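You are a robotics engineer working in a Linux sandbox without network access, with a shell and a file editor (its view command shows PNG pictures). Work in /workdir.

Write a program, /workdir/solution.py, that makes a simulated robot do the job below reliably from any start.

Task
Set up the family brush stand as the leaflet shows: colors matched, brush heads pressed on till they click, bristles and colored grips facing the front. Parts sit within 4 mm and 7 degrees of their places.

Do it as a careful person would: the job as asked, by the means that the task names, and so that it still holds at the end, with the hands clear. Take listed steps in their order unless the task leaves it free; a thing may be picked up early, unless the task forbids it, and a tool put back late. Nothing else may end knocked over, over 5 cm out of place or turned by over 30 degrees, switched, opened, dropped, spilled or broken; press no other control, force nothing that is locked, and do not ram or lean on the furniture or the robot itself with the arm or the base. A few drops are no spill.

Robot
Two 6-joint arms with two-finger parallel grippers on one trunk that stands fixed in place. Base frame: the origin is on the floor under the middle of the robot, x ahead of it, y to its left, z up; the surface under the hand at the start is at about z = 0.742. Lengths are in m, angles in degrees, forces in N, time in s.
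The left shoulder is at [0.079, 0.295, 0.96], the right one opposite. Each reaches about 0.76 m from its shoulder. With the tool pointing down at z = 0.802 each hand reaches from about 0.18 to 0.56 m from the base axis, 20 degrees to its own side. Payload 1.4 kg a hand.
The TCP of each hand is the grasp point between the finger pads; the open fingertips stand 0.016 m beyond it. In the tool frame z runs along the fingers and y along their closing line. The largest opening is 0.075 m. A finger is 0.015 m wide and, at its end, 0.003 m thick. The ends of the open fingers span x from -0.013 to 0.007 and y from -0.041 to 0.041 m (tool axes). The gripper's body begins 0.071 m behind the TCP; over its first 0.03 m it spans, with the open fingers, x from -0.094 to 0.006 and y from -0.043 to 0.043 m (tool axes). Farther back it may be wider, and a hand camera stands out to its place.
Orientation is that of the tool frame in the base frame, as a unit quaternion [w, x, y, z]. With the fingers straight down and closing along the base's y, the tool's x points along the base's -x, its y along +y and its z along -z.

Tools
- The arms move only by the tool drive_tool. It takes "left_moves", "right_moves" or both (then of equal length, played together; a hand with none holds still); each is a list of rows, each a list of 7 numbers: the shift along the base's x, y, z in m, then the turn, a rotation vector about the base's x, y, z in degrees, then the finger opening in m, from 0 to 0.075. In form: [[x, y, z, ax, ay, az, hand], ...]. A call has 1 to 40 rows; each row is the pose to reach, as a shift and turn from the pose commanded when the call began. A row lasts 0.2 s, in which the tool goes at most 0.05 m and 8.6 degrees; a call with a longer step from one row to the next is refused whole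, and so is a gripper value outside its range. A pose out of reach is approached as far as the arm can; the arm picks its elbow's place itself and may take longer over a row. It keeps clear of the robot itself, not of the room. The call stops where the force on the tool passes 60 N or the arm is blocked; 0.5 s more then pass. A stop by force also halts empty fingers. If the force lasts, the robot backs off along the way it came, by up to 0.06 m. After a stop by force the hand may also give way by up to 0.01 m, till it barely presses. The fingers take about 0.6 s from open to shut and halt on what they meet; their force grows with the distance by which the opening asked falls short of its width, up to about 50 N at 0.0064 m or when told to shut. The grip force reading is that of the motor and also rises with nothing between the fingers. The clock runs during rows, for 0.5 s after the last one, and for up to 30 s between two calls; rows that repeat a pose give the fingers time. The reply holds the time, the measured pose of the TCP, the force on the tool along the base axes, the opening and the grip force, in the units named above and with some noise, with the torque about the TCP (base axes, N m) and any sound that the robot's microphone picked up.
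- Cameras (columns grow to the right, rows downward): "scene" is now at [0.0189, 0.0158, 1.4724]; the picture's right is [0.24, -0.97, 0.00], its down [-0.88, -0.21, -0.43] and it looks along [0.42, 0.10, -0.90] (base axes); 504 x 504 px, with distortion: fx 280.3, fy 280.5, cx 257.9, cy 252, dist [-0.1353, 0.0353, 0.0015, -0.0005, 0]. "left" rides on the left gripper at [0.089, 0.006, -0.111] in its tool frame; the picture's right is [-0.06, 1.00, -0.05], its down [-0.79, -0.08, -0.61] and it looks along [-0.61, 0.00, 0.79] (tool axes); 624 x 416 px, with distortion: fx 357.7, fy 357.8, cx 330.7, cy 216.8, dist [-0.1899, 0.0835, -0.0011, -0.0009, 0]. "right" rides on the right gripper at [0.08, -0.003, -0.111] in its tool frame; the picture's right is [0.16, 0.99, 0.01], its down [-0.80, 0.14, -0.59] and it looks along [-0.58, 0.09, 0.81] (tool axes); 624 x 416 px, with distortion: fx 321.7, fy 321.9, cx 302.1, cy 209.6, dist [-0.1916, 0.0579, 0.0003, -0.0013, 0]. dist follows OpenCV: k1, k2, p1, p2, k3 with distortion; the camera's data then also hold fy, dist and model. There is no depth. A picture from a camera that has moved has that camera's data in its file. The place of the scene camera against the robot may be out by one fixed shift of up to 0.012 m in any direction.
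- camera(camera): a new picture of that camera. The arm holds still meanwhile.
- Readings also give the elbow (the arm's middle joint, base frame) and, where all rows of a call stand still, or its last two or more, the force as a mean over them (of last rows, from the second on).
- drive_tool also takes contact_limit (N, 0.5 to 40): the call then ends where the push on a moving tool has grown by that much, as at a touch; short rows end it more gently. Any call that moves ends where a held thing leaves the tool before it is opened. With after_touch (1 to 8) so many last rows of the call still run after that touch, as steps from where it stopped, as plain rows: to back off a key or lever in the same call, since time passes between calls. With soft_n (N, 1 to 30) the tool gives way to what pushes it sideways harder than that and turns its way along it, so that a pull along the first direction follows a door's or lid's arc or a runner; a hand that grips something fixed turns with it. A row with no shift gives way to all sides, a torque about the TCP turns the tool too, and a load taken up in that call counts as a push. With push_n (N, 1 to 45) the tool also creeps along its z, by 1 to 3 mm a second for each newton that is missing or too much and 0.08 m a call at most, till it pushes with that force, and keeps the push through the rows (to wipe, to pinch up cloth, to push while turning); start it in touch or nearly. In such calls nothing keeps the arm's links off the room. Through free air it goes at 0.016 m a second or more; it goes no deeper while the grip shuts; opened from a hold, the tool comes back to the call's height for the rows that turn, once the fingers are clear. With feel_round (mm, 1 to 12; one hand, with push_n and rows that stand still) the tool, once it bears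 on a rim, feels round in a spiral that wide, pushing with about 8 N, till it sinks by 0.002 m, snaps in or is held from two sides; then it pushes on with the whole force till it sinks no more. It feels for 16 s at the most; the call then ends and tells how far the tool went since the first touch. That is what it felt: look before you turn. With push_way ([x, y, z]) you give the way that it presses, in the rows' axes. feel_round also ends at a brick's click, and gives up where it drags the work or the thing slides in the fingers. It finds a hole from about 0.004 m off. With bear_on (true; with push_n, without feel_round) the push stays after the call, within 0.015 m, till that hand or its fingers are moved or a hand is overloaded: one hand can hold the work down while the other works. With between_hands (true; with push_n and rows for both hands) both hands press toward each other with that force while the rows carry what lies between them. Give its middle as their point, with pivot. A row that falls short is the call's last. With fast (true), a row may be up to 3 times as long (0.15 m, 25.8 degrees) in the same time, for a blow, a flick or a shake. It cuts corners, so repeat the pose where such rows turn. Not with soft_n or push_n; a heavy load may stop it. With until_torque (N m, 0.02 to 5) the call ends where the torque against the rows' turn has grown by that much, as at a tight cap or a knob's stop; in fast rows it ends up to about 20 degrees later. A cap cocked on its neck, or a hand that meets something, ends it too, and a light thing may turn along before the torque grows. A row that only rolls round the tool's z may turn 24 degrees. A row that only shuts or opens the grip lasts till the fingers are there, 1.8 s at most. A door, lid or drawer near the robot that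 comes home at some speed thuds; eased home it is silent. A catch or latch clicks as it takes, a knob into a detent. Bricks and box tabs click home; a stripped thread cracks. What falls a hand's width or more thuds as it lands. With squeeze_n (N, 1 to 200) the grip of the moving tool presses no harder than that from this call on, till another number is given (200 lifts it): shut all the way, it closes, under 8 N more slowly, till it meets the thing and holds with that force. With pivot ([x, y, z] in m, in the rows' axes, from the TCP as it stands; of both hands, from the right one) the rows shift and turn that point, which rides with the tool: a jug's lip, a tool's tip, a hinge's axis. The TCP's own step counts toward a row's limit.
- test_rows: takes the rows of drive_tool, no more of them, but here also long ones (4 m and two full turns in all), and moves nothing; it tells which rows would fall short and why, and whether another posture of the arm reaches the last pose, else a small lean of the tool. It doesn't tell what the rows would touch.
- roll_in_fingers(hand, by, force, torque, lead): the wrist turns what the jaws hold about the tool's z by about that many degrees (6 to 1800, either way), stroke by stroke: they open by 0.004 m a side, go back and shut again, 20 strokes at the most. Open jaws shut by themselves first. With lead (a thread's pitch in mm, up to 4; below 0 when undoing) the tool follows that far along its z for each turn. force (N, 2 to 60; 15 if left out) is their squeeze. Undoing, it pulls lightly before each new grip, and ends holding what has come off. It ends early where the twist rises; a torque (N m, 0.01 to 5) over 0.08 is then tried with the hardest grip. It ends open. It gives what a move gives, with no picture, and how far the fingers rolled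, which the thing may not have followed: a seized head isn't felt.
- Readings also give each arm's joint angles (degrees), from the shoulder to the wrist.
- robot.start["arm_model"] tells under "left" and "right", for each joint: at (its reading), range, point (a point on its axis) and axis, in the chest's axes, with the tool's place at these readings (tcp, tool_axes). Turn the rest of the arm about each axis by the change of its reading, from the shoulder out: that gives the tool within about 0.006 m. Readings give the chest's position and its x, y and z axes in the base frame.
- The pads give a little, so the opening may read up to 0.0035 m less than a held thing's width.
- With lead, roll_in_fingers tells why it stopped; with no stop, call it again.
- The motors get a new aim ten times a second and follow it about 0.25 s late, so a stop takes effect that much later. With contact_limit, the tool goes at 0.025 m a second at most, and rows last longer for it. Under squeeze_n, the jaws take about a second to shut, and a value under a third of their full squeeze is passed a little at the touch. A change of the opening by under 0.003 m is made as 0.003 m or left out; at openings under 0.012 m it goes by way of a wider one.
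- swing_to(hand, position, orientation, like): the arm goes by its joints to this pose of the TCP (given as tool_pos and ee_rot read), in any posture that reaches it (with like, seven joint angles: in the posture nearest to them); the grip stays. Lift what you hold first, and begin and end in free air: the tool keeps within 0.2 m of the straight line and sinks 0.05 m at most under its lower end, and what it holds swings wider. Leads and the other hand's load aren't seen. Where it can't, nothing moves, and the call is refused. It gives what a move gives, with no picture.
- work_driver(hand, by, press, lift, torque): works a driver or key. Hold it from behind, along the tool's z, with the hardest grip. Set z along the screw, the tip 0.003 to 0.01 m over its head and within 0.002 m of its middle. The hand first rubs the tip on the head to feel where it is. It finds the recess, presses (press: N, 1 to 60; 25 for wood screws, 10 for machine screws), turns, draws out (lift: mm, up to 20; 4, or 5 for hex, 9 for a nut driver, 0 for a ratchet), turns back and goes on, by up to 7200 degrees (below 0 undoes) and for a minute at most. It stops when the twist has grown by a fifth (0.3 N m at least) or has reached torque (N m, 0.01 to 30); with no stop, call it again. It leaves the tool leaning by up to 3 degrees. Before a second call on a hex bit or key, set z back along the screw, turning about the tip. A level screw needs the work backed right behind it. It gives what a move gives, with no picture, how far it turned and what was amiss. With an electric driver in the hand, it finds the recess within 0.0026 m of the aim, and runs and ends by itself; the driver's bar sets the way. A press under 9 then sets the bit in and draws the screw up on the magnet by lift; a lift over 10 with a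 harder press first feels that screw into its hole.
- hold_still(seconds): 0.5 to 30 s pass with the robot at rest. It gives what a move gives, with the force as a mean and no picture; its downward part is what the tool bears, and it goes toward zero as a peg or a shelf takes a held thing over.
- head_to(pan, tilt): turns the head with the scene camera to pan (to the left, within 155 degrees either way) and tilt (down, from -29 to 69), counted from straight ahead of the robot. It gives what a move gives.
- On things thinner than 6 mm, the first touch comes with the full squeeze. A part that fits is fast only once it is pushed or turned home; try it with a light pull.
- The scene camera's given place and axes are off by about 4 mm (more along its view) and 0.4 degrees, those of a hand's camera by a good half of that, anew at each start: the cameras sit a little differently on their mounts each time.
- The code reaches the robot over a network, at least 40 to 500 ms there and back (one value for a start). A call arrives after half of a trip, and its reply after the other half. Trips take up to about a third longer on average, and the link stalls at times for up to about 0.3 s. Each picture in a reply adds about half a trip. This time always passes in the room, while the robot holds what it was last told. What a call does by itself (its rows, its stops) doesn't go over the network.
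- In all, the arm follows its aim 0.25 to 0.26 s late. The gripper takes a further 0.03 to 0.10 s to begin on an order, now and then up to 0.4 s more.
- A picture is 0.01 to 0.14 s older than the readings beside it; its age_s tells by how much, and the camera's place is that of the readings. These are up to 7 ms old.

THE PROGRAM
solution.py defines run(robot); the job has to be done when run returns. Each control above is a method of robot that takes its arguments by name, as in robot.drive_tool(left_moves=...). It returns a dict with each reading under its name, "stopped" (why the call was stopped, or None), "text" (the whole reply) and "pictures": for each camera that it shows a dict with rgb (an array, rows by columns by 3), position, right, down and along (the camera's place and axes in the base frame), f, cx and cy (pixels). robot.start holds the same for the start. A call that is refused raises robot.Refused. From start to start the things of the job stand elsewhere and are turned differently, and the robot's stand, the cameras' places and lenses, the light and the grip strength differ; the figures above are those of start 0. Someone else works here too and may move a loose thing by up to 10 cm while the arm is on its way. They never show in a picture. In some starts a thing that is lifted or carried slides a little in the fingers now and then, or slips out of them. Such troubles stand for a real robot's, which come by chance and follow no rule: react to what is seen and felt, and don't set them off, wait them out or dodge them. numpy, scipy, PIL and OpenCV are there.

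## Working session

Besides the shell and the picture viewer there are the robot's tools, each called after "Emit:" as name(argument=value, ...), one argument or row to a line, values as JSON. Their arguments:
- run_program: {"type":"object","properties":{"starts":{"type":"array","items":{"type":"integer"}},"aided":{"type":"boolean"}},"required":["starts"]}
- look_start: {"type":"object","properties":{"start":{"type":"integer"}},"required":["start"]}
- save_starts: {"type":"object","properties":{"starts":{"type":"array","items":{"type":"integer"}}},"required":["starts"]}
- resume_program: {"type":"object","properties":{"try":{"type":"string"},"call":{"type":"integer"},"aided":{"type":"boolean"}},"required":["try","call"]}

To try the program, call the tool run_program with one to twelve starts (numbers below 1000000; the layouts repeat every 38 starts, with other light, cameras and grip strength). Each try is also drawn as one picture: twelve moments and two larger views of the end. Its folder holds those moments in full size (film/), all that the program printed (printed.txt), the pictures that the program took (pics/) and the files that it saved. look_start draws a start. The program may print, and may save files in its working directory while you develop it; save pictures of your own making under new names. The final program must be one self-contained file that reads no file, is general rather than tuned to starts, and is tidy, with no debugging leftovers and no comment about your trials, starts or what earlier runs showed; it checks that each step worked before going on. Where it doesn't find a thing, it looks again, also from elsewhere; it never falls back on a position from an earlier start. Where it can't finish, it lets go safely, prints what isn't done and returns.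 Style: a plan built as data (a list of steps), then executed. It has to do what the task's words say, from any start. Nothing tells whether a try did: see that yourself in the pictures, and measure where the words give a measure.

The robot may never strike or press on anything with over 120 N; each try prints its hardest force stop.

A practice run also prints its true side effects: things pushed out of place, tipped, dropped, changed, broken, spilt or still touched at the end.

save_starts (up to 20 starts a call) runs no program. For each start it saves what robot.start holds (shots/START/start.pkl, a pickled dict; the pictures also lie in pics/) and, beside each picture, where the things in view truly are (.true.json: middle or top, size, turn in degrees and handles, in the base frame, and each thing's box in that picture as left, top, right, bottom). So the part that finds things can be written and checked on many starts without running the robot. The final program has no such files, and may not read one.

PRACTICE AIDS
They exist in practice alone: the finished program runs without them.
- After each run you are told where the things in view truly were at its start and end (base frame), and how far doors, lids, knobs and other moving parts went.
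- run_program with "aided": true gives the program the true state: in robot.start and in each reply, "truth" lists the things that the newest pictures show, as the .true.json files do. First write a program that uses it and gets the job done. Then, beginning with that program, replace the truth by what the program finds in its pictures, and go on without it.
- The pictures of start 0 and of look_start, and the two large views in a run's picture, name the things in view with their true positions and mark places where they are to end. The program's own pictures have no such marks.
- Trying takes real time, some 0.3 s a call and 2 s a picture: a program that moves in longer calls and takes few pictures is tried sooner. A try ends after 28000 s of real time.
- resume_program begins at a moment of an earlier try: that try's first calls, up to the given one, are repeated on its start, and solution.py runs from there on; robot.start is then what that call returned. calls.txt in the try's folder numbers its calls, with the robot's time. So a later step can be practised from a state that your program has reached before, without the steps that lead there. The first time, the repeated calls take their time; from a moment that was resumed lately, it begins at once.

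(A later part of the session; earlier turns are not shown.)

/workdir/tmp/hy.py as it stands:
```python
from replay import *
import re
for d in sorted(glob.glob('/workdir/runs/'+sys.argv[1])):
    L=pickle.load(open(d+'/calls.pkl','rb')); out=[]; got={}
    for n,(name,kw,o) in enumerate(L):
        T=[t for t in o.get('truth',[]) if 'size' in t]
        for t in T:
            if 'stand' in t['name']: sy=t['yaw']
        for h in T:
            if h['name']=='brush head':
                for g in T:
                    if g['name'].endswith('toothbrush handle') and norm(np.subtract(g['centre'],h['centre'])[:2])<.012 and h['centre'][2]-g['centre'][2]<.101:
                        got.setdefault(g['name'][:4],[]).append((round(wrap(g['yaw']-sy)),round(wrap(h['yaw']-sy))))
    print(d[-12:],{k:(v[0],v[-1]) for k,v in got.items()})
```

```bash
cd /workdir; cat src/pa_plan.py; cat src/p8_planning.py
```

```text
# ---------------------------------------------------------------- the job

PLAN = [
    ('find the stand and the parts', 'survey', []),
    ('floss into its slot', 'assemble', [('floss', 'stand', (SLOT, 0, DECK))]),
    ('saucer into its circle', 'assemble', [('saucer', 'stand', (CIRCLE, 0, DECK))]),
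    ('cup onto the saucer', 'assemble', [('cup', 'saucer', (0, 0, SAUCER_FLOOR))]),
    ('handles into their sockets, grips to the front', 'assemble',
     [(f'{colour} handle', 'stand', (SOCKETS[colour], 0, DECK)) for colour in COLOURS]),
    ('rings onto their handles', 'assemble',
     [(f'{colour} ring', f'{colour} handle', (0, 0, SHOULDER)) for colour in COLOURS]),
    ('grips still to the front', 'check', ['handle']),
    ('heads pressed on, bristles to the front', 'assemble',
     [('head', f'{colour} handle', (0, 0, COLLAR)) for colour in COLOURS]),
    ('everything still in place', 'check', ['handle', 'head', 'ring', 'floss', 'saucer', 'cup']),
    ('each head has clicked', 'count_clicks', []),
    ('hands clear', 'clear_hands', []),
]


def run(robot):
    worker = Worker(robot)
    for number, (_, action, arguments) in enumerate(PLAN):
        try:
            getattr(worker, action)(*arguments)
        except (Trouble, robot.Refused) as trouble:
            print(f'Stopped because {trouble}. Not done:', '; '.join(step[0] for step in PLAN[number:]))
            worker.give_up()
            return


# ---------------------------------------------------------------- planning

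class Hold:
    """How a kind of thing is held, how deep it sits in its place and how much play it has there.

    heights maps those of the fingertips over the thing's foot to a cost. widths maps the hand's
    azimuth against the thing to the thing's width; a round thing has one width for all azimuths.
    """

    def __init__(self, heights, widths, squeeze, depth, play, bite=0, leans=(0,), room=8):
        self.heights, self.squeeze, self.bite, self.leans = heights, squeeze, bite, leans
        self.depth, self.play, self.room = depth, play, room
        self.widths = widths if isinstance(widths, dict) else dict.fromkeys(np.arange(0, 360, 7.5), widths)


HOLDS = {'floss': Hold({24: 0, 33: 2}, {0: 44, 90: 18, 180: 44, 270: 18}, squeeze=15, depth=12, play=0.8),
         'saucer': Hold({6: 0}, 56, squeeze=12, depth=5, play=0.5),
         'cup': Hold({56: 0}, 55, squeeze=10, depth=12, play=2, bite=3),
         'handle': Hold({55: 0, 72: 0, 88: 0}, 28, squeeze=30, depth=18, play=0.5, bite=6),
         'ring': Hold({0.8: 0, 4.8: 10}, 18, squeeze=10, depth=30, play=0.4, leans=(0, 5, 10, 15)),
         'head': Hold({6: 0, 14: 3}, 14, squeeze=25, depth=22, play=0.2, room=13)}
HOOK = Hold({4.2: 0}, 0, squeeze=10, depth=0, play=0, room=0)
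PITCHES = np.arange(0, 91, 5)
TRAVEL_ROOM, LIFT, HOVER = 28, 32, 14


def hand_balls(arm):
    """Rows of x, y, z, radius and finger side for balls that cover the hand, with its fingers shut."""
    balls = []
    for z in (15, 8, 0, -11.6, -22, -32, -42, -55, -69):
        back, thick = (np.interp(-z, -FINGER[:, 0], FINGER[:, k]) for k in (1, 2))
        radius = thick / 2
        for x in np.linspace(FINGER_FRONT - 0.6 * radius, back + 0.6 * radius, 3 if z > 5 else 5):
            balls += [(x, side * radius, min(z, 14), radius, side) for side in (1, -1)]
    balls += [(x, y, -86, 18, 0) for x in (-81, -56, -31, -6) for y in (-30, 0, 30)]
    balls += [(-44, 0, z, 33, 0) for z in (-115, -140, -166, -195)]
    lens = carry(arm.camera.local(), [0, 0, -5])
    return np.array(balls + [(*lens, 20, 0)] + [(x, lens[1], -125, 13, 0) for x in (5, 30, 55)])


def thing_balls(thing, frame):
    """Balls that cover a thing at that pose."""
    if thing.height > 3 * thing.radius:
        points, radius = np.outer(np.linspace(thing.radius / 2, thing.height - thing.radius, 12), UP), thing.radius
    else:
        points, radius = on_round(*grid(np.arange(0, 360, 30), [thing.radius], [0, thing.height])), 0
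    return np.c_[carry(frame, points), np.tile([radius, 0], (len(points), 1))]


def trunk_distance(points):
    """How far the points are from the robot's trunk and from its shoulders."""
    x, y, z = points[..., 0], np.abs(points[..., 1]), points[..., 2]
    trunk = np.maximum(np.maximum(x - 173, y - 440), z - 870)
    return np.minimum(trunk, np.maximum(np.hypot(x - 60, y - 300) - 75, z - 1030))


def clearance(world, tools, balls, gaps, ignore=None, over=None):
    """The least distance between the hand and anything else, for each of the tool's poses.

    With over, only what stands higher than that counts, and the rims of the trays.
    """
    local = balls[:, :3] + np.multiply.outer(np.multiply.outer(gaps, balls[:, 4]), [0, 0.5, 0])
    points = carry(tools, local)
    room = points[..., 2] - (0 if over else world.table() + world.unknown_height(points))
    room = np.minimum(room, trunk_distance(points))
    for thing in world.located():
        if thing is not ignore and not thing.in_hand():
            frame = thing.pose()
            near = norm(points - thing.middle()) < np.hypot(1.42 * thing.radius, thing.height / 2) + 70
            inside = carry(inverse(frame), points[near])
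            for solid in thing.bodies:
                rim = over and solid.colour == 'teal'
                if rim or not (over and upright(frame) and carry(frame @ solid.at, solid.high)[2] < over):
                    room[near] = np.minimum(room[near], solid.distance(inside, TRAY_RIM if rim else 0))
    return (room - balls[:, 3]).min(-1)


def viewpoint(world, arm, target, distance, azimuth, pitch):
    """The free pose of the tool that comes nearest to that view of the target, and how far it falls short."""
    farther, aside, steeper = grid([0, -40, 20, 45, 80, 130, 200], np.arange(-180, 180, 12), np.arange(0, 71, 10) - pitch)
    axes = aim(azimuth + aside, pitch + steeper)
    sight = carry(arm.camera.local(), np.outer(distance + farther, unit(np.array([0, -0.22, 1]))))
    tools = pose(target) @ axes @ shift(*-sight.T)
    shortfall = (farther / 50) ** 2 + (aside / 30) ** 2 + (steeper / 20) ** 2
    reached = np.nonzero(joint_margin(arm.solve(tools)) > 3)[0]
    free = reached[clearance(world, tools[reached], hand_balls(arm), 75) > 22] if len(reached) else ()
    return min(((shortfall[k], tools[k]) for k in free), key=lambda item: item[0], default=(np.inf, None))


def route(world, arm, goal):
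    """Joint angles to pass through on the way to goal, so that the hand keeps away from everything."""
    balls = np.vstack([hand_balls(arm)] + ([thing_balls(arm.held, arm.held.local())] if arm.held else []))
    ends = links(arm.side, [arm.q, goal])[-1]
    end_rooms = clearance(world, ends, balls, arm.gap)

    def cost(a, b):
        length = norm(np.subtract(b, a) * [9, 9, 6, 4, 3, 2])
        tools = links(arm.side, np.linspace(a, b, int(length / 18) + 3))[-1]
        from_ends = norm(tools[:, None, :3, 3] - ends[:, :3, 3])
        wanted = np.minimum((end_rooms - 2 + 0.2 * from_ends).min(1), TRAVEL_ROOM)
        return length + 40 + 20 * max((wanted - clearance(world, tools, balls, arm.gap)).max(), 0) ** 2, length

    direct, length = cost(arm.q, goal)
    if direct < length + 100:
        return [goal]
    vias = []
    for tool in (ends[0], ends[1], links(arm.side, (arm.q + goal) / 2)[-1]):
        outward = unit((tool[:3, 3] - shoulder(arm.side)) * [1, 1, 0])
        for up, back, lean in zip(*grid([20, 70, 130, 200], [0, 70, 160], [0, 25])):
            q = arm.solve(nudge(tool, np.r_[up * UP - back * outward, lean * np.cross(outward, UP)]))
            if joint_margin(q) > 1:
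                vias.append(q)
    leaving, arriving = ([cost(end, via)[0] for via in vias] for end in (arm.q, goal))
    choices = [(direct, [goal])] + [(a + b, [via, goal]) for a, b, via in zip(leaving, arriving, vias)]
    if min(total for total, _ in choices) > length + 500:
        heights = links(arm.side, vias)[-1][:, 2, 3] if vias else 0
        firsts, seconds = (np.argsort(costs - 3 * heights)[:7] for costs in (leaving, arriving))
        choices += [(leaving[i] + cost(vias[i], vias[j])[0] + arriving[j], [vias[i], vias[j], goal])
                    for i in firsts for j in seconds]
    total, path = min(choices, key=lambda choice: choice[0])
    if total > length + 7000:
        raise Trouble('there is no free way for the hand')
    return path


class Grasps:
    """All the ways for an arm to hold a thing at a given pose, with a cost for each.

    The arrays run over azimuth (against the thing), pitch and height. With reverse, the hand
    comes from the thing's foot.
    """

    def __init__(self, world, arm, thing, frame, lift, reverse=False, hold=None):
        hold = hold or HOLDS[thing.kind]
        self.arm, self.thing, self.azimuths = arm, thing, np.array(list(hold.widths))
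        azimuth, pitch, height = np.meshgrid(self.azimuths, PITCHES, list(hold.heights), indexing='ij')
        self.widths = np.array(list(hold.widths.values()))[:, None, None] + 0 * pitch
        self.openings = np.minimum(self.widths + 2 * hold.room, 75)
        self.grasps = (turn(2, azimuth) @ shift(hold.bite * np.sin(pitch * RAD), 0, height + 8 * reverse)
                       @ turn(0, 180 * reverse) @ aim(0, pitch)
                       @ shift(-np.interp(pitch, [0, 45], [1.4, 6.4]), 0, -FINGER[0, 0]))
        self.backs = np.minimum((thing.radius + 22) / np.sin(np.maximum(pitch, 1) * RAD),
                                (thing.height - height + max(hold.depth, 22)) / np.cos(pitch * RAD))
        tools = frame @ self.grasps
        stations = np.array([tools, tools @ shift(z=-self.backs / 2), tools @ shift(z=-self.backs), shift(z=lift) @ tools])
        angles = arm.solve(stations)
        self.costs = np.full(pitch.shape, np.inf)
        chosen = (joint_margin(angles).min(0) > 1.5) & (np.abs(tools[..., 2, 1]) < 0.3) & (tools[..., 2, 2] < 0.05)
        if chosen.any():
            self.costs[chosen] = (self.tightness(world, frame, stations[:, chosen], chosen)
                                  + self.awkwardness(angles[:, chosen]) + self.blindness(world, frame, tools[chosen]))
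        bristles = 1.2 * np.sin(azimuth * RAD) ** 2 * (thing.kind == 'head')
        self.costs += list(hold.heights.values()) + ((pitch - 20) / 50) ** 2 + bristles
        for failure in thing.failures:
            self.costs += 6 * (norm(norm(tools[..., :3, :3] - failure[:3, :3])) < 0.45)

    def tightness(self, world, frame, stations, chosen):
        """The cost of coming near other things."""
        thing, balls, gaps = self.thing, hand_balls(self.arm), self.openings[chosen]
        tips, body = (balls[:, 2] > -5) & (balls[:, 4] != 0), balls[balls[:, 4] == 0]
        floor = frame[2, 3] if upright(frame) else world.table() + world.support(frame[:3, 3])
        rooms = [clearance(world, station, balls[~tips], gaps, thing) for station in stations]
        rooms += [clearance(world, stations[0], balls[tips], gaps - less, thing, floor + 5.5) + less / 8
                  for less in np.outer([0, 0.5, 1], gaps - self.widths[chosen])]
        rooms += [(solid.distance(carry(self.grasps[chosen], body[:, :3])) - body[:, 3]).min(1) + 3
                  for solid in thing.bodies]
        room = np.min(rooms, 0)
        return np.where(room > 0.5, 60 / np.clip(room, 0.5, 16) ** 1.5, np.inf)

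    @staticmethod
    def awkwardness(angles):
        """The cost of joints near their ends, of a stretched arm and of a bent wrist."""
        stretch, bend = np.maximum(65 - angles[..., 2].min(0), 0), (angles[0, :, 4] - 90) / 55
        return 6 / joint_margin(angles).min(0) + (stretch / 15) ** 2 + bend ** 2 + bend ** 4 + (angles[0, :, 5] / 90) ** 2

    def blindness(self, world, frame, tools):
        """The cost of holding the thing so that the camera does not see it, or what is under it."""
        camera = self.arm.camera
        below = carry(inverse(tools @ camera.local()) @ frame, [-HOLDS[self.thing.kind].depth * UP])[:, 0]
        sight = np.linspace([*camera.local()[:3, 3], 0, 0], [0, 0, FINGER[0, 0], 0, 0], 10)[2:-2]
        hidden = 1 - clearance(world, tools, sight, 0, self.thing, frame[2, 3] + 20) / 10
        return 5 * np.clip((-below[:, 1] / below[:, 2] - camera.scope) / 0.2, 0, 1) + 6 * np.clip(hidden, 0, 1)

    def best(self, costs):
        return self.pick(np.unravel_index(costs.argmin(), costs.shape))

    def pick(self, index):
        return Grasp(self.arm, self.grasps[index], self.widths[index], self.backs[index], self.openings[index])


class Grasp:
    """The tool's pose in the thing's frame, the thing's width, and the length and opening of the approach."""

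    def __init__(self, arm, tool, width, back, opening):
        self.arm, self.tool, self.width, self.back, self.opening = arm, tool, width, back, opening


class Transfers:
    """The best ways to carry a thing between two poses, one for each turn that it may be left with."""

    def __init__(self, thing, here, there):
        self.here, self.turns = here, here.azimuths
        self.costs, self.picks = np.full(len(self.turns), np.inf), {}
        for k in np.nonzero(here.widths[:, 0, 0] == here.widths[0, 0, 0])[0]:
            for lean in HOLDS[thing.kind].leans:
                skip = lean // PITCHES[1]
                costs = here.costs[:, :len(PITCHES) - skip] + np.roll(there.costs, -k, 0)[:, skip:] + 0.9 * lean
                if costs.min() < self.costs[k]:
                    self.costs[k], self.picks[k] = costs.min(), (np.unravel_index(costs.argmin(), costs.shape), lean)

    def pick(self, k):
        """The grasp, and the thing's pose against its goal at the end."""
        index, lean = self.picks[k]
        azimuth = self.turns[index[0]]
        return self.here.pick(index), turn(2, azimuth + self.turns[k]) @ turn(1, -lean) @ turn(2, -azimuth)


def turning_cost(thing, angles):
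    left = np.abs(wrap(angles, SYMMETRY[thing.kind])) if thing.kind in SYMMETRY else 0 * angles
    return np.where(left > 1, np.inf if thing.kind == 'floss' else 3.5 + left / 25, 0)


def inland(world, points):
    """How far each point lies inside the area that the trays and the stand span, where the table is sure to be."""
    corners = [carry(thing.pose(), thing.bodies[-1].high * np.c_[(*grid([1, -1], [1, -1], [0]),)])[:, :2]
               for thing in world.located() if thing.kind in ('tray', 'stand')]
    hull = cv2.convexHull(np.vstack(corners).astype(np.float32))
    return np.array([cv2.pointPolygonTest(hull, (x, y), True) for x, y, _ in points])


def free_spots(world, thing):
    """Level places with room for the thing; the roomiest come first."""
    others, spots = [other for other in world.located() if other is not thing], []
    places = np.c_[(*grid(np.arange(200, 650, 15), np.arange(-500, 500, 15), [world.table()]),)]
    for place in places[inland(world, places) > thing.radius + 10]:
        levels = world.support(place + on_round(np.arange(0, 360, 60), thing.radius + 20, 0))
        if not np.ptp(levels) and levels[0] < DECK:
            spot = place + levels[0] * UP
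            room = min(solid.distance(carry(inverse(other.pose()), spot + 10 * UP)) for other in others
                       for solid in other.bodies[:-1 if other.kind == 'tray' else None])
            spots += [(room, spot)] * int(room > thing.radius + 20)
    apart = []
    for _, spot in sorted(spots, key=lambda item: -item[0]):
        if all(norm(spot - other) > 65 for other in apart):
            apart.append(spot)
    return apart


def standing_poses(world, thing):
    return [pose(place) @ turn(2, angle) for place in free_spots(world, thing)
            for angle in range(0, 180, 20 if thing.kind == 'floss' else 180)]


def lying_poses(world, thing):
    """Free poses to lay a fallen thing down in, so that it can be taken from another side."""
    poses, balls = [], thing_balls(thing, np.eye(4))
    for place in [] if upright(thing.pose()) else free_spots(world, thing):
        for frame in pose(place) @ turn(2, np.arange(0, 360, 45)) @ lying(thing):
            points = carry(frame, balls[:, :3])
            if (not np.ptp(world.support(points)) and inland(world, points).min() > 15
                    and clearance(world, frame, balls, 0, thing, place[2] + 5.5) > 8):
                poses.append(frame)
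    return poses[::len(poses) // 60 + 1]


class Stop:
    """A pose of a thing on its way. onward is the cost of the rest of the way, for each turn that it may have there."""

    def __init__(self, world, thing, frame, lift=LIFT):
        self.thing, self.frame, self.onward = thing, frame, np.inf
        self.grasps = {(arm, reverse): Grasps(world, arm, thing, frame, lift, reverse)
                       for arm in world.arms.values() for reverse in {False, not upright(frame)}}

    def ways(self, stops):
        """For each stop and way to hold the thing: the costs by its turn here and by what is added, and the transfers."""
        for stop in stops:
            for key in self.grasps.keys() & stop.grasps.keys():
                if max(self.grasps[key].costs.min(), stop.grasps[key].costs.min(), np.min(stop.onward)) < np.inf:
                    transfers = Transfers(self.thing, self.grasps[key], stop.grasps[key])
                    turns = np.arange(len(transfers.turns))
                    yield transfers.costs + stop.onward.take(turns[:, None] + turns, mode='wrap'), transfers, stop


def plan_carry(world, thing, goal):
    """How to carry the thing toward goal: the grasp, the ending, and the spot to set it down at first, if any."""
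    start, end = Stop(world, thing, thing.pose()), Stop(world, thing, goal, HOLDS[thing.kind].depth + HOVER)
    end.onward = turning_cost(thing, np.array(list(HOLDS[thing.kind].widths)))
    # A head has to stand somewhere first, to be turned the right way.
    stops = [end] if upright(start.frame) or thing.kind != 'head' else []
    options = list(start.ways(stops))
    for poses, following in ((standing_poses, [end]), (lying_poses, stops)):
        if min((costs[0].min() for costs, _, _ in options), default=np.inf) > (16 if poses is standing_poses else 45):
            added = [Stop(world, thing, frame) for frame in poses(world, thing)]
            for stop in added:
                for costs, _, _ in stop.ways(following):
                    stop.onward = np.minimum(stop.onward, costs.min(1) + 5)
            stops += added
            options += start.ways(added)
    costs, transfers, stop = min(options, key=lambda option: option[0][0].min(), default=([[np.inf]], None, None))
    if np.min(costs[0]) == np.inf:
        raise Trouble(f'neither hand can bring the {thing.name} to its place')
    return *transfers.pick(costs[0].argmin()), None if stop is end else stop.frame


def plan_stroke(world, thing, angle):
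    """The best grasp to turn a thing in its place toward angle, and how far it can turn it."""
    way, best = int(np.sign(angle)), (0, None, 0)
    for arm in world.arms.values():
        grasps = Grasps(world, arm, thing, thing.pose(), 3)
        costs, step = grasps.costs, grasps.azimuths[1]
        for count in range(1, int(abs(angle) / step) + 2):
            costs = np.maximum(costs, np.roll(grasps.costs, -way * count, 0))
            amount = min(count * step, abs(angle))
            worth = 1 / np.ceil(abs(angle) / amount) / (costs.min() + 4)
            if worth > best[0]:
                best = (worth, grasps.best(costs), way * amount)
    if not best[1]:
        raise Trouble(f'neither hand can turn the {thing.name}')
    return best[1:]


def plan_draw(world, ring):
    """For a ring that is too hemmed in to be gripped: how to hook it, and the shift that frees it."""
    start, middle = ring.pose(), np.array([[0, 0, ring.height / 2, ring.radius, 0]])
    arm = min(world.arms.values(), key=lambda arm: norm(ring.place() - shoulder(arm.side)))
    options = [(min(Grasps(world, either, ring, start, LIFT).costs.min() for either in (arm, arm.other)), None, None)]
    if options[0][0] > 12:
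        hooks = Grasps(world, arm, ring, start, LIFT, hold=HOOK)
        for way in on_round(*grid(np.arange(0, 360, 15), [14, 28], [0])):
            frames = shift(*np.linspace(0, way, 6).T) @ start
            rooms = clearance(world, frames, middle, 0, ring, start[2, 3] + 3)
            if rooms.min() > min(rooms[0] - 0.5, 3):
                costs = np.maximum(hooks.costs, Grasps(world, arm, ring, frames[-1], LIFT, hold=HOOK).costs)
                costs += ((PITCHES[:, None] - 40) / 4) ** 2
                grip = Grasps(world, arm, ring, frames[-1], LIFT).costs.min()
                options.append((5 + costs.min() / 3 + norm(way) / 30 + grip, hooks.best(costs), way))
    return min(options, key=lambda option: option[0])[1:]
```

```bash
cd /workdir; cat tmp/dev.py; cat mk.sh mkx.sh tmp/seg.sh; ls runs | tail -20; python3 tmp/hy.py '033*'
```

```text
import sys, pickle, time, traceback
np.set_printoptions(precision=2, suppress=True, linewidth=220)
class Spy:
    def __init__(s, robot):
        s.r=robot; s.start=dict(robot.start); s.now=[]; s.t=0
        if len(s.start.get('pictures',{}))<3: s.start['pictures']=pickle.load(open('/workdir/shots/0/start.pkl','rb'))['pictures']
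        s.Refused=robot.Refused; s.log=[('start',{},robot.start)]; s.keep(robot.start); s.last=None
    def keep(s,o):
        s.now=o.get('truth',[]); s.t=o.get('time_s',s.t)
    def __getattr__(s,name):
        def call(**kw):
            o=s.last=getattr(s.r,name)(**kw); s.log.append((name,kw,{**o,'pictures':list(o.get('pictures',()))})); s.keep(o)
            for l in o['text'].splitlines():
                if any(k in l.lower() for k in('sound','click','thud','heard','slip','microphone')): print('   ##',len(s.log)-1,l[:200])
            if o.get('stopped'): print('   ## stopped',len(s.log)-1,o['stopped'])
            return o
        return call
    def dump(s): pickle.dump(s.log,open('calls.pkl','wb'))
KIND={'stand':'stand','tray':'tray','handle':'handle','head':'head','ring':'ring','saucer':'saucer','cup':'cup','box':'floss'}
def true_of(t,truth):
    c=[x for x in truth if 'size' in x and KIND.get(x['name'].split()[-1])==t.kind and (not t.colour or x['name'].startswith(t.colour))]
    return min(c,key=lambda x:norm(true_pose(x)[:3,3]-t.place())) if c and t.base is not None else None
def nearest(w,t,truth):
    x=true_of(t,truth)
    return np.r_[t.middle()-true_pose(x)[:3,3]-(x['foot_top_z'][1]-x['foot_top_z'][0])*500*UP,wrap(yaw(t.pose())-x['yaw'],SYMMETRY[t.kind]) if t.kind in SYMMETRY else 0] if x else None
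def true_pose(t):
    k=KIND.get(t['name'].split()[-1]); T=pose(np.r_[t['centre'][:2],t['foot_top_z'][0]]*1000)@turn(2,t['yaw'])
    return T@shift(0,1.5) if k=='head' else T
def from_truth(w,truth,noise=3):
    for t in truth:
        k=KIND.get(t['name'].split()[-1])
        if not k or 'size' not in t: continue
        c=t['name'].split()[0]; th=w.add(k,c if c in COLOURS else None); T=true_pose(t); th.true=t
        lv=0.03 if k in('stand','tray') else 0.2
        th.put(T,[noise,noise,20,lv,lv,2])
        z0=[x for x in truth if 'stand' in x['name']][0]['foot_top_z'][0]
        w.state.x[w.table_slot]=z0*1000
        w.rest(th)
def overlay(w,pic,matches,name=None,S=2):
    im=cv2.resize(pic.rgb[...,::-1].astype(np.uint8),None,fx=S,fy=S,interpolation=cv2.INTER_CUBIC)
    cs,_=cv2.findContours(cv2.resize(pic.blocked,None,fx=S,fy=S).astype(np.uint8),cv2.RETR_LIST,cv2.CHAIN_APPROX_SIMPLE); cv2.drawContours(im,cs,-1,(0,255,255),1)
    for t,m in matches.items():
        if hasattr(m,'outline'):
            for u in m.outline.lay(m.view)[0]: cv2.circle(im,tuple(int(k) for k in ((u+.5)*S-.5)*8),8,(255,0,255) if m.good else (0,0,255),-1,cv2.LINE_AA,3)
    if pic.camera.arm: im=im[::-1,::-1].copy()
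    if name: cv2.putText(im,name,(5,25),0,0.8,(0,255,255),2); cv2.imwrite(name+'.jpg',im,[1,80])
    return im
def brief(ms): return ' '.join(f"{t.name.replace(' ','')}{'' if m.good else '!'}({m.count},{m.quality:.2f},{m.score:.2f},{m.surprise:.0f})" for t,m in ms.items())
def fmt(v): return '['+' '.join(f'{x:.1f}' for x in v)+']' if v is not None else '-'
Plain=Worker
class Debug(Plain):
    def __init__(s,robot):
        global K; K=s
        sys.stdout=open('out.txt','w',buffering=1); s.spy=Spy(robot); s.focus=[]; s.seat=None; s.seen={}; super().__init__(s.spy); w=s.world
        shoot,find,widely=w.shoot,w.find,w.rematch
        def shoot2(cam):
            snap=snapshot(w,s); p=shoot(cam); pickle.dump((snap,s.spy.last['pictures'][cam.name],cam.name,s.spy.now),open(f's{s.n():03d}.pkl','wb'))
            for x in s.spy.now:
                if 'size' in x and x['name']!='brush head': s.seen[x['name']]=x
                elif 'size' in x: s.seen[tuple(np.round(np.array(x['centre'])*40))]=x
            return p
        def find2(p,t,*a,**k):
            m=find(p,t,*a,**k)
            if m: print('   found',s.n(),t.name,f'{m.merit:.2f}',fmt(t.place()),fmt(nearest(w,t,s.spy.now)))
            return m
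        def widely2(p,t,m,*a):
            r=widely(p,t,m,*a)
            if r is not m and t.kind!='tray': print('    wide',t.name,f'{m.merit:.2f},{m.surprise:.0f}->{r.merit:.2f}',fmt(difference(r.view,r.start)))
            return r
        w.shoot,w.find,w.rematch=shoot2,find2,widely2
    def n(s): return len(s.spy.log)-1
    def look(s,arm):
        ms=super().look(arm); f=[t for t in s.focus if t.base is not None]
        print('   ',s.n(),arm.side[0],brief({t:m for t,m in ms.items() if t in f or not m.good and m.share>.5 and m.count>30 and t.kind!='tray'}),*[fmt(nearest(s.world,t,s.spy.now)) for t in f],s.rel())
        return ms
    def rel(s):
        if len(s.focus)<2: return ''
        t,b=s.focus; r='est'+fmt(difference(t.pose(),s.seat.pose())); x,y=true_of(t,s.spy.now),true_of(b,s.spy.now)
        if x and y: r+=' true'+fmt(difference(true_pose(x),true_pose(y)@s.seat.offset)[[0,1,2,5]])+f" tilt {x['tilt']},{y['tilt']}"
        return r
    def survey(s):
        super().survey(); print('SURVEY',s.n(),*[f"{t.name.replace(' ','')}{t.seen}{fmt(nearest(s.world,t,list(s.seen.values())))}" for t in s.world.things])
    def grasp(s,t,g):
        s.focus=[t]; print(' grasp',s.n(),t.name,g.arm.side,'pitch',round(np.arccos(-g.tool[2,2])/RAD),'z',round(g.tool[2,3]),'q',fmt(g.arm.solve(t.pose()@g.tool)),f'doubt {t.doubt():.1f}'); super().grasp(t,g)
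        print('   gap',round(g.arm.gap,1),'in hand',fmt(difference(inverse(t.local()),g.tool)))
    def insert(s,t,seat):
        s.focus=[t,seat.bearer]; s.seat=seat; print(' insert',s.n(),t.name,f'ending {yaw(seat.offset):.0f},{tilt(seat.offset):.0f}'); return super().insert(t,seat)
    def sink(s,t,seat,h,*a,**k):
        r=super().sink(t,seat,h,*a,**k)
        if not r: print('  BLOCKED',s.n(),t.name,f'{seat.height(t):.1f} for {h}')
        return r
    def reach(s,t,g):
        if not g.width: s.focus=[t]; print(' hook',s.n(),t.name,g.arm.side,round(np.arccos(-g.tool[2,2])/RAD))
        return super().reach(t,g)
    def twist(s,t,a): print(' twist',s.n(),t.name,round(a,1)); return super().twist(t,a)
    def stand_on(s,t,p): print(' stand_on',s.n(),t.name,fmt(p[:3,3])); return super().stand_on(t,p)
    def inspect(s,t,*a,**k):
        s.focus=[t]; print('  inspect',t.name,f'doubt {t.doubt():.1f}'); return super().inspect(t,*a,**k)
    def work_on(s,t,seat):
        try: r=super().work_on(t,seat)
        except Trouble as e: print('TROUBLE',s.n(),e,[f.name for f in traceback.extract_tb(e.__traceback__)][1:]); raise
        if r: s.focus=[t,seat.bearer]; s.seat=seat; print('DONE',s.n(),f'{s.spy.t:.0f}s',t.name,s.rel()); s.focus=[]
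        return r
Worker=Debug; plain_run=run
def run(robot):
    try:
        if 'SNAP' in globals():
            Worker(robot); load_into(K.world,pickle.load(open('/workdir/runs/'+SNAP+'.pkl','rb'))[0],K)
        globals().get('experiment',plain_run)(robot)
    except Exception: traceback.print_exc(file=sys.stdout); raise
    finally: K.spy.dump()

def plain(o): return {k:(v.copy() if isinstance(v,np.ndarray) else v) for k,v in vars(o).items() if isinstance(v,(np.ndarray,int,float,str,bool,np.number,np.bool_)) or v is None}
def snapshot(w,k=None):
    d=dict(state=plain(w.state),w=plain(w),ov=plain(w.overview),arms={s:(plain(a),plain(a.camera)) for s,a in w.arms.items()},things=[(plain(t),t.holder and (t.holder.side if isinstance(t.holder,Arm) else w.things.index(t.holder)),len(t.solids)) for t in w.things])
    if k: d['seats']={w.things.index(t):(w.things.index(s.bearer),s.offset) for t,s in k.seats.items()}; d['parked']=[a.side for a in k.parked]; g=k.last_grasp; d['grasp']=g and (g.arm.side,g.tool,g.width,g.back,g.opening)
    return d
def load_into(w,d,k=None):
    for p,h,*n in d['things']:
        t=w.add(p['kind'],p['colour']); t.known=True; vars(t).update({k:v for k,v in p.items() if k not in('radius','height')})
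        if t.kind=='tray' and n and n[0]>1: t.set_shape(fittings('handle' if n[0]==4 else 'head')+shape('tray',None))
    vars(w.state).update(d['state']); vars(w).update(d['w']); vars(w.overview).update(d['ov'])
    for s,(a,c) in d['arms'].items(): vars(w.arms[s]).update(a); vars(w.arms[s].camera).update(c)
    for t,(p,h,*_) in zip(w.things,d['things']):
        if h in w.arms: t.holder=w.arms[h]; t.holder.held=t
        elif h is not None: t.holder=w.things[h]
    if k:
        k.seats={w.things[t]:Seat(w.things[b],o) for t,(b,o) in d['seats'].items()}; k.parked={w.arms[s] for s in d['parked']}; g=d['grasp']; k.last_grasp=g and Grasp(w.arms[g[0]],*(*g[1:],g[2]+16)[:4])
#!/bin/bash
cd /workdir; cat src/p*.py tmp/dev.py "$@" > solution.py; python3 -m py_compile solution.py
#!/bin/sh
# mkx.sh run/sNNN experiment.py
cd /workdir; ./mk.sh; echo "SNAP='$1'" >> solution.py; cat $2 >> solution.py; python3 -m py_compile solution.py && echo ok
#!/bin/bash
# seg.sh run from to : lines of out.txt between two call numbers
python3 - "$@" <<'P'
import sys,re,glob
n=0; a,b=int(sys.argv[2]),int(sys.argv[3]); W=int(sys.argv[4]) if len(sys.argv)>4 else 190
for l in open(glob.glob('/workdir/runs/'+sys.argv[1])[-1]+'/out.txt'):
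    m=re.search(r'^\s*(?:[a-zA-Z_#]+ )*(\d+) ',l)
    if m and not l.lstrip().startswith(('wide','gap','inspect')): n=int(m.group(1))
    if a<=n<=b and not l.lstrip().startswith('inspect'): print(re.sub(r'(?<![\d])0\.(\d\d)',r'.\1',l.strip().replace('handle','H').replace('.0 ',' ').replace('.0]',']'))[:W])
P
026_start26
026_start37
026_start4
026_start6
027_start4
028_start4
029_start4
031_start1
031_start13
031_start26
031_start37
031_start4
031_start6
032_start0
033_start12
033_start14
033_start26
033_start31
033_start32
033_start37
/033_start12 {'pink': ((-3, -4), (-3, -4)), 'blue': ((1, 1), (1, 1)), 'gree': ((-1, 3), (-1, 3))}
/033_start14 {'gree': ((1, 2), (1, 2)), 'blue': ((0, 0), (1, 1)), 'pink': ((2, 1), (2, 1))}
/033_start26 {'gree': ((0, -3), (0, -3)), 'blue': ((-1, -7), (3, -3)), 'pink': ((1, -4), (2, -3))}
/033_start31 {}
/033_start32 {'pink': ((-3, 1), (-1, 2)), 'blue': ((0, -1), (0, -1)), 'gree': ((0, 1), (0, 1))}
/033_start37 {'pink': ((1, 9), (1, 10)), 'blue': ((-1, -1), (-1, -1)), 'gree': ((-1, 3), (-1, 3))}
```

```bash
cd /workdir; tmp/seg.sh '033_*37' 615 700 230; echo ......; tmp/seg.sh '033_*37' 795 900 200
```

```text
615 l pinkH(256,.80,1.16,1) [0.3 2.3 1.5 0.8]
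617 l pinkH(293,.66,1.18,5) [0.1 2.2 1.5 0.8]
DONE 617 1131s pink H est[-0.1 0.5 0.2 0 -0.1 2] true[0.3 -0.4 0 1] tilt 0,0
619 l blueH(172,.84,1.17,1) [-0.1 2.5 1.3 1.4]
621 l blueH(300,.71,1.16,2) [-0.2 2.3 1.3 1.4]
DONE 621 1140s blue H est[-0.6 0.2 0.1 0 -0 0.6] true[-0.3 -0.7 0 -1] tilt 0,0
623 l greenH(304,.57,1.37,0) [-0.9 1.6 1.4 0.6]
625 l greenH(322,.62,1.35,1) [-0.9 1.5 1.4 0.6]
DONE 625 1147s green H est[-0.6 0.1 0.2 0 -0.1 -0.3] true[0.2 0 0 -1] tilt 0,0
629 r head(141,.86,1.54,1) [-1.2 0.3 1.5 0.6]
631 r head(108,.92,1.51,2) [-1.2 0.6 1.4 -0.5]
twist 631 head -82.5
grasp 631 head right pitch 25 z 21 q [0.6 41.4 100.3 13.3 86.6 -5.6] doubt 0.9
634 r head(117,.90,1.33,1) [-1.3 0.5 1.5 -0.5]
636 r head(147,.80,.99,2) [-1.2 0.5 1.4 -0.5]
638 r head(175,.83,.57,2) [-1.1 0.6 1.3 -0.5]
641 r head(90,.66,.65,5) [-0.9 0.8 0.9 -0.4]
gap 12.8 in hand [-0.1 -0.1 0.8 0.3 -0.3 0]
643 r head(92,.66,.71,1) [-0.8 0.3 1.2 -0.5]
wide head 1.33,0->1.73 [0.2 -0.9 -1.9 7.5 0.3 0.7]
645 r head(62,.87,.86,7) [-1.9 2.1 0.8 -0.2]
649 r head(69,.77,.84,0) [-2.4 1.6 0.8 -1]
651 r head(70,.76,.82,0) [-2.3 2 0.5 -0.9]
655 r head(116,.84,1.37,1) [-1.8 -0.3 1 -1]
658 r head(124,.91,1.44,1) [-2 0.2 1.4 4]
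660 r head(135,.87,1.53,3) [-1.9 0.2 1.6 -1.2]
662 r head(114,.89,1.47,1) [-2 0.4 1.9 -2.6]
grasp 662 head right pitch 50 z 21 q [9.9 37.1 122.8 -22.9 119.2 30.6] doubt 0.9
665 r head(146,.69,1.00,3) [-2 0.5 1.8 -2.6]
667 r head(158,.72,.90,6) [-2 0.3 1.6 -2.6]
669 r head(172,.89,.64,5) [-2 0.2 1.5 -2.6]
673 r head(82,.80,.53,5) [-2.2 1.6 1.3 -9.6]
gap 12.8 in hand [-0.5 0.6 0.2 -1.5 -1.7 0.7]
675 r head(93,.82,.77,0) [-2.6 1.2 1.5 -9.5]
insert 675 head ending 0,0
677 r pinkH(57,.79,1.35,1) head(93,.82,.80,0) [0 0.5 1.5 -9.2] [0 1.8 1.4 0.8] est[-1.4 0.9 36.8 0.1 -0.1 0.1] true[-1.5 2.1 36 8] tilt 2,0
679 r pinkH(90,.87,1.49,3) head(93,.84,.83,0) [-0.2 0.7 1.6 -9.3] [0 1.8 1.4 0.8] est[-2.9 -0.1 22.4 -0.3 0.5 0] true[-2.5 1.1 22 8] tilt 2,0
683 r pinkH(87,.78,1.43,2) head(82,.84,.78,1) [-0.8 0.3 1.3 -9.3] [0 1.7 1.4 0.8] est[-0.1 0.6 24.1 -0.2 -0.1 -0] true[0.5 2.1 24 8] tilt 2,0
685 r pinkH(91,.89,1.50,2) head(92,.84,.84,0) [-0.3 0.4 1.3 -9.4] [-0 0.8 1.4 0.8] est[0.3 0.6 14.1 -0.1 -0.1 -0.1] true[0.5 1.1 14 8] tilt 2,0
## 687 heard: snap
688 r pinkH(109,.93,1.50,0) head(83,.78,.83,0) [-0.1 0.9 1.8 -9.5] [0 0.8 1.4 0.8] est[0.5 0.1 0.1 -0.1 -0.1 -0.2] true[0.5 0.1 -1 8] tilt 1,0
692 r pinkH(85,.92,1.51,1) head(144,.72,1.12,2) [0.3 0.8 1.5 -10.4] [0 0.8 1.4 0.9] est[0.6 0.3 -0.2 0.3 0.5 -0.1] true[0.5 0.1 0 9] tilt 1,0
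DONE 692 1276s head est[0 0 -0 0 0 -0.1] true[0.5 0.1 0 9] tilt 1,0
695 r head(142,.87,1.56,2) [-1.9 -0.2 1.5 0.4]
697 r head(122,.90,1.53,1) [-1.9 -0.2 1.4 -0.4]
twist 697 head -37.5
grasp 697 head right pitch 25 z 21 q [-5.2 42 98.9 14.6 96.1 15] doubt 0.9
700 r head(122,.82,1.46,1) [-1.9 -0.3 1.5 -0.4]
......
797 r greenH(79,.89,1.56,1) head(139,.84,1.11,1) [-0.6 1.1 2.1 -3] [-0.7 1.1 1.3 1.1] est[0 0.3 0 0.4 -0.5 0.2] true[-0.5 -0.1 -1 4] tilt 0,0
DONE 797 1464s head est[-0 0 -0 0 -0 0.2] true[-0.5 -0.1 -1 4] tilt 0,0
800 r pinkH(287,.53,1.14,1) [-0.2 0.9 1.4 0.9]
802 r pinkH(301,.63,1.23,2) [-0.1 0.8 1.4 0.9]
805 l head(104,.82,.98,1) [0.5 1.8 1.7 -9.9]
807 l head(109,.52,.78,2) [0.3 1.8 1.7 -9.9]
809 l head(106,.75,.91,1) [0.1 1.7 1.7 -9.9]
811 l head(126,.77,1.24,2) [0.1 1.7 1.7 -9.8]
813 l head(104,.77,.95,2) [0.1 1.6 1.6 -9.8]
816 r head(94,.79,.98,1) [0.2 1.6 1.6 -9.7]
819 l head(128,.75,1.27,1) [0.2 1.7 1.6 -9.6]
DONE 819 1524s pink H est[-0.1 0.3 0.2 0 -0.1 2] true[0.3 0.6 0 1] tilt 0,0
821 l blueH(280,.55,1.12,1) [-0.5 1.8 1.2 0.7]
823 l blueH(274,.64,1.15,4) [-0.5 1.7 1.2 0.7]
825 l head(108,.80,1.02,3) [-0.1 0.6 1.3 0.6]
wide cup 1.48,10->2.01 [-2 -4.3 5.3 1.1 -0.7 -0.1]
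827 l head(110,.56,.88,1) [-0.2 0.6 1.4 0.5]
830 r head(127,.83,1.21,3) [-0.1 0.6 1.4 0.5]
833 l head(97,.60,.93,0) [-0.1 0.6 1.4 0.5]
wide cup 1.88,4->2.18 [-2.8 -3.9 2.9 0.7 -0.5 0]
835 l head(112,.81,1.03,0) [-0.1 0.7 1.4 0.5]
838 r head(155,.92,1.38,1) [-0.1 0.7 1.4 0.5]
841 l head(96,.83,1.34,1) [-0.1 0.7 1.4 0.5]
DONE 841 1588s blue H est[-0.6 -0 0.1 0 -0 -0.2] true[-0.3 -0.7 0 -1] tilt 0,0
844 r greenH(226,.83,1.42,2) [-0.8 1.2 1.3 0.1]
846 r greenH(242,.82,1.33,1) [-0.8 1.3 1.3 0.2]
848 r head(139,.74,1.17,1) [-0.4 1.4 2.1 -2.7]
850 r head(119,.77,.97,2) [-0.4 1.4 2.1 -2.6]
852 r head(134,.85,1.36,0) [-0.4 1.4 2.1 -2.6]
855 l head(98,.82,1.10,1) [-0.4 1.5 2.1 -2.6]
858 r head(119,.77,1.06,1) [-0.5 1.5 2.1 -2.5]
860 r head(155,.77,1.20,1) [-0.4 1.5 2.1 -2.5]
863 l head(98,.70,.94,1) [-0.4 1.5 2.1 -2.4]
DONE 863 1652s green H est[-0.3 0.4 0.1 0 -0.1 -0.5] true[0.2 0 0 -1] tilt 0,0
865 l head(103,.68,.83,2) [-0.4 1.4 2.1 -2.4]
DONE 865 1655s head est[-0 0.1 0 0.1 -0 0.7] true[-0.5 -0.1 -1 4] tilt 0,0
867 l head(102,.85,1.35,2) [-0.2 0.8 1.4 0.5]
DONE 867 1660s head est[-0.1 -0.1 0.4 -0 0.1 -0.4] true[-0.5 0.8 0 0] tilt 0,0
869 l head(109,.53,.89,3) [-0 1.7 1.7 -9.2]
DONE 869 1664s head est[0 -0 0.1 0.1 0.1 1] true[-0.5 -0.9 0 9] tilt 0,0
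871 l pinkring(48,.90,1.02,3) [-0.8 0.9 1.4 0]
DONE 871 1666s pink ring est[-0.1 -0 -0 0.4 -0.3 -20] true[0 0 0 -27] tilt 0,0
873 l bluering(43,.86,1.35,0) [-0.4 1 1.4 0]
DONE 873 1669s blue ring est[-0.7 0.3 0.1 -0.2 -0.3 51.3] true[-1 1 0 73] tilt 0,0
875 l greenring(42,.79,1.69,0) [-0.7 1.7 1.9 0]
DONE 875 1672s green ring est[0.3 0.4 -0 0.1 -0.2 -32.4] true[0 0 -1 68] tilt 0,0
877 l floss(66,.88,1.20,0) [-0.4 0.6 1.2 -0.4]
DONE 877 1677s floss est[0.2 -0.4 0 0.2 0.2 -0.3] true[0.2 -0.2 0 180] tilt 0,0
880 r saucer(130,.66,1.21,1) [-0.4 0.9 1.6 0]
DONE 880 1688s saucer est[-1 0.4 0.9 0 0 59.8] true[-1.1 0.4 0 45] tilt 0,0
882 r cup(167,.68,1.18,9) [-1.1 0.6 0.7 0]
DONE 882 1691s cup est[-1.3 0.9 -0.9 -0 0.8 -22.6] true[0 1 0.3 157] tilt 0,0
```

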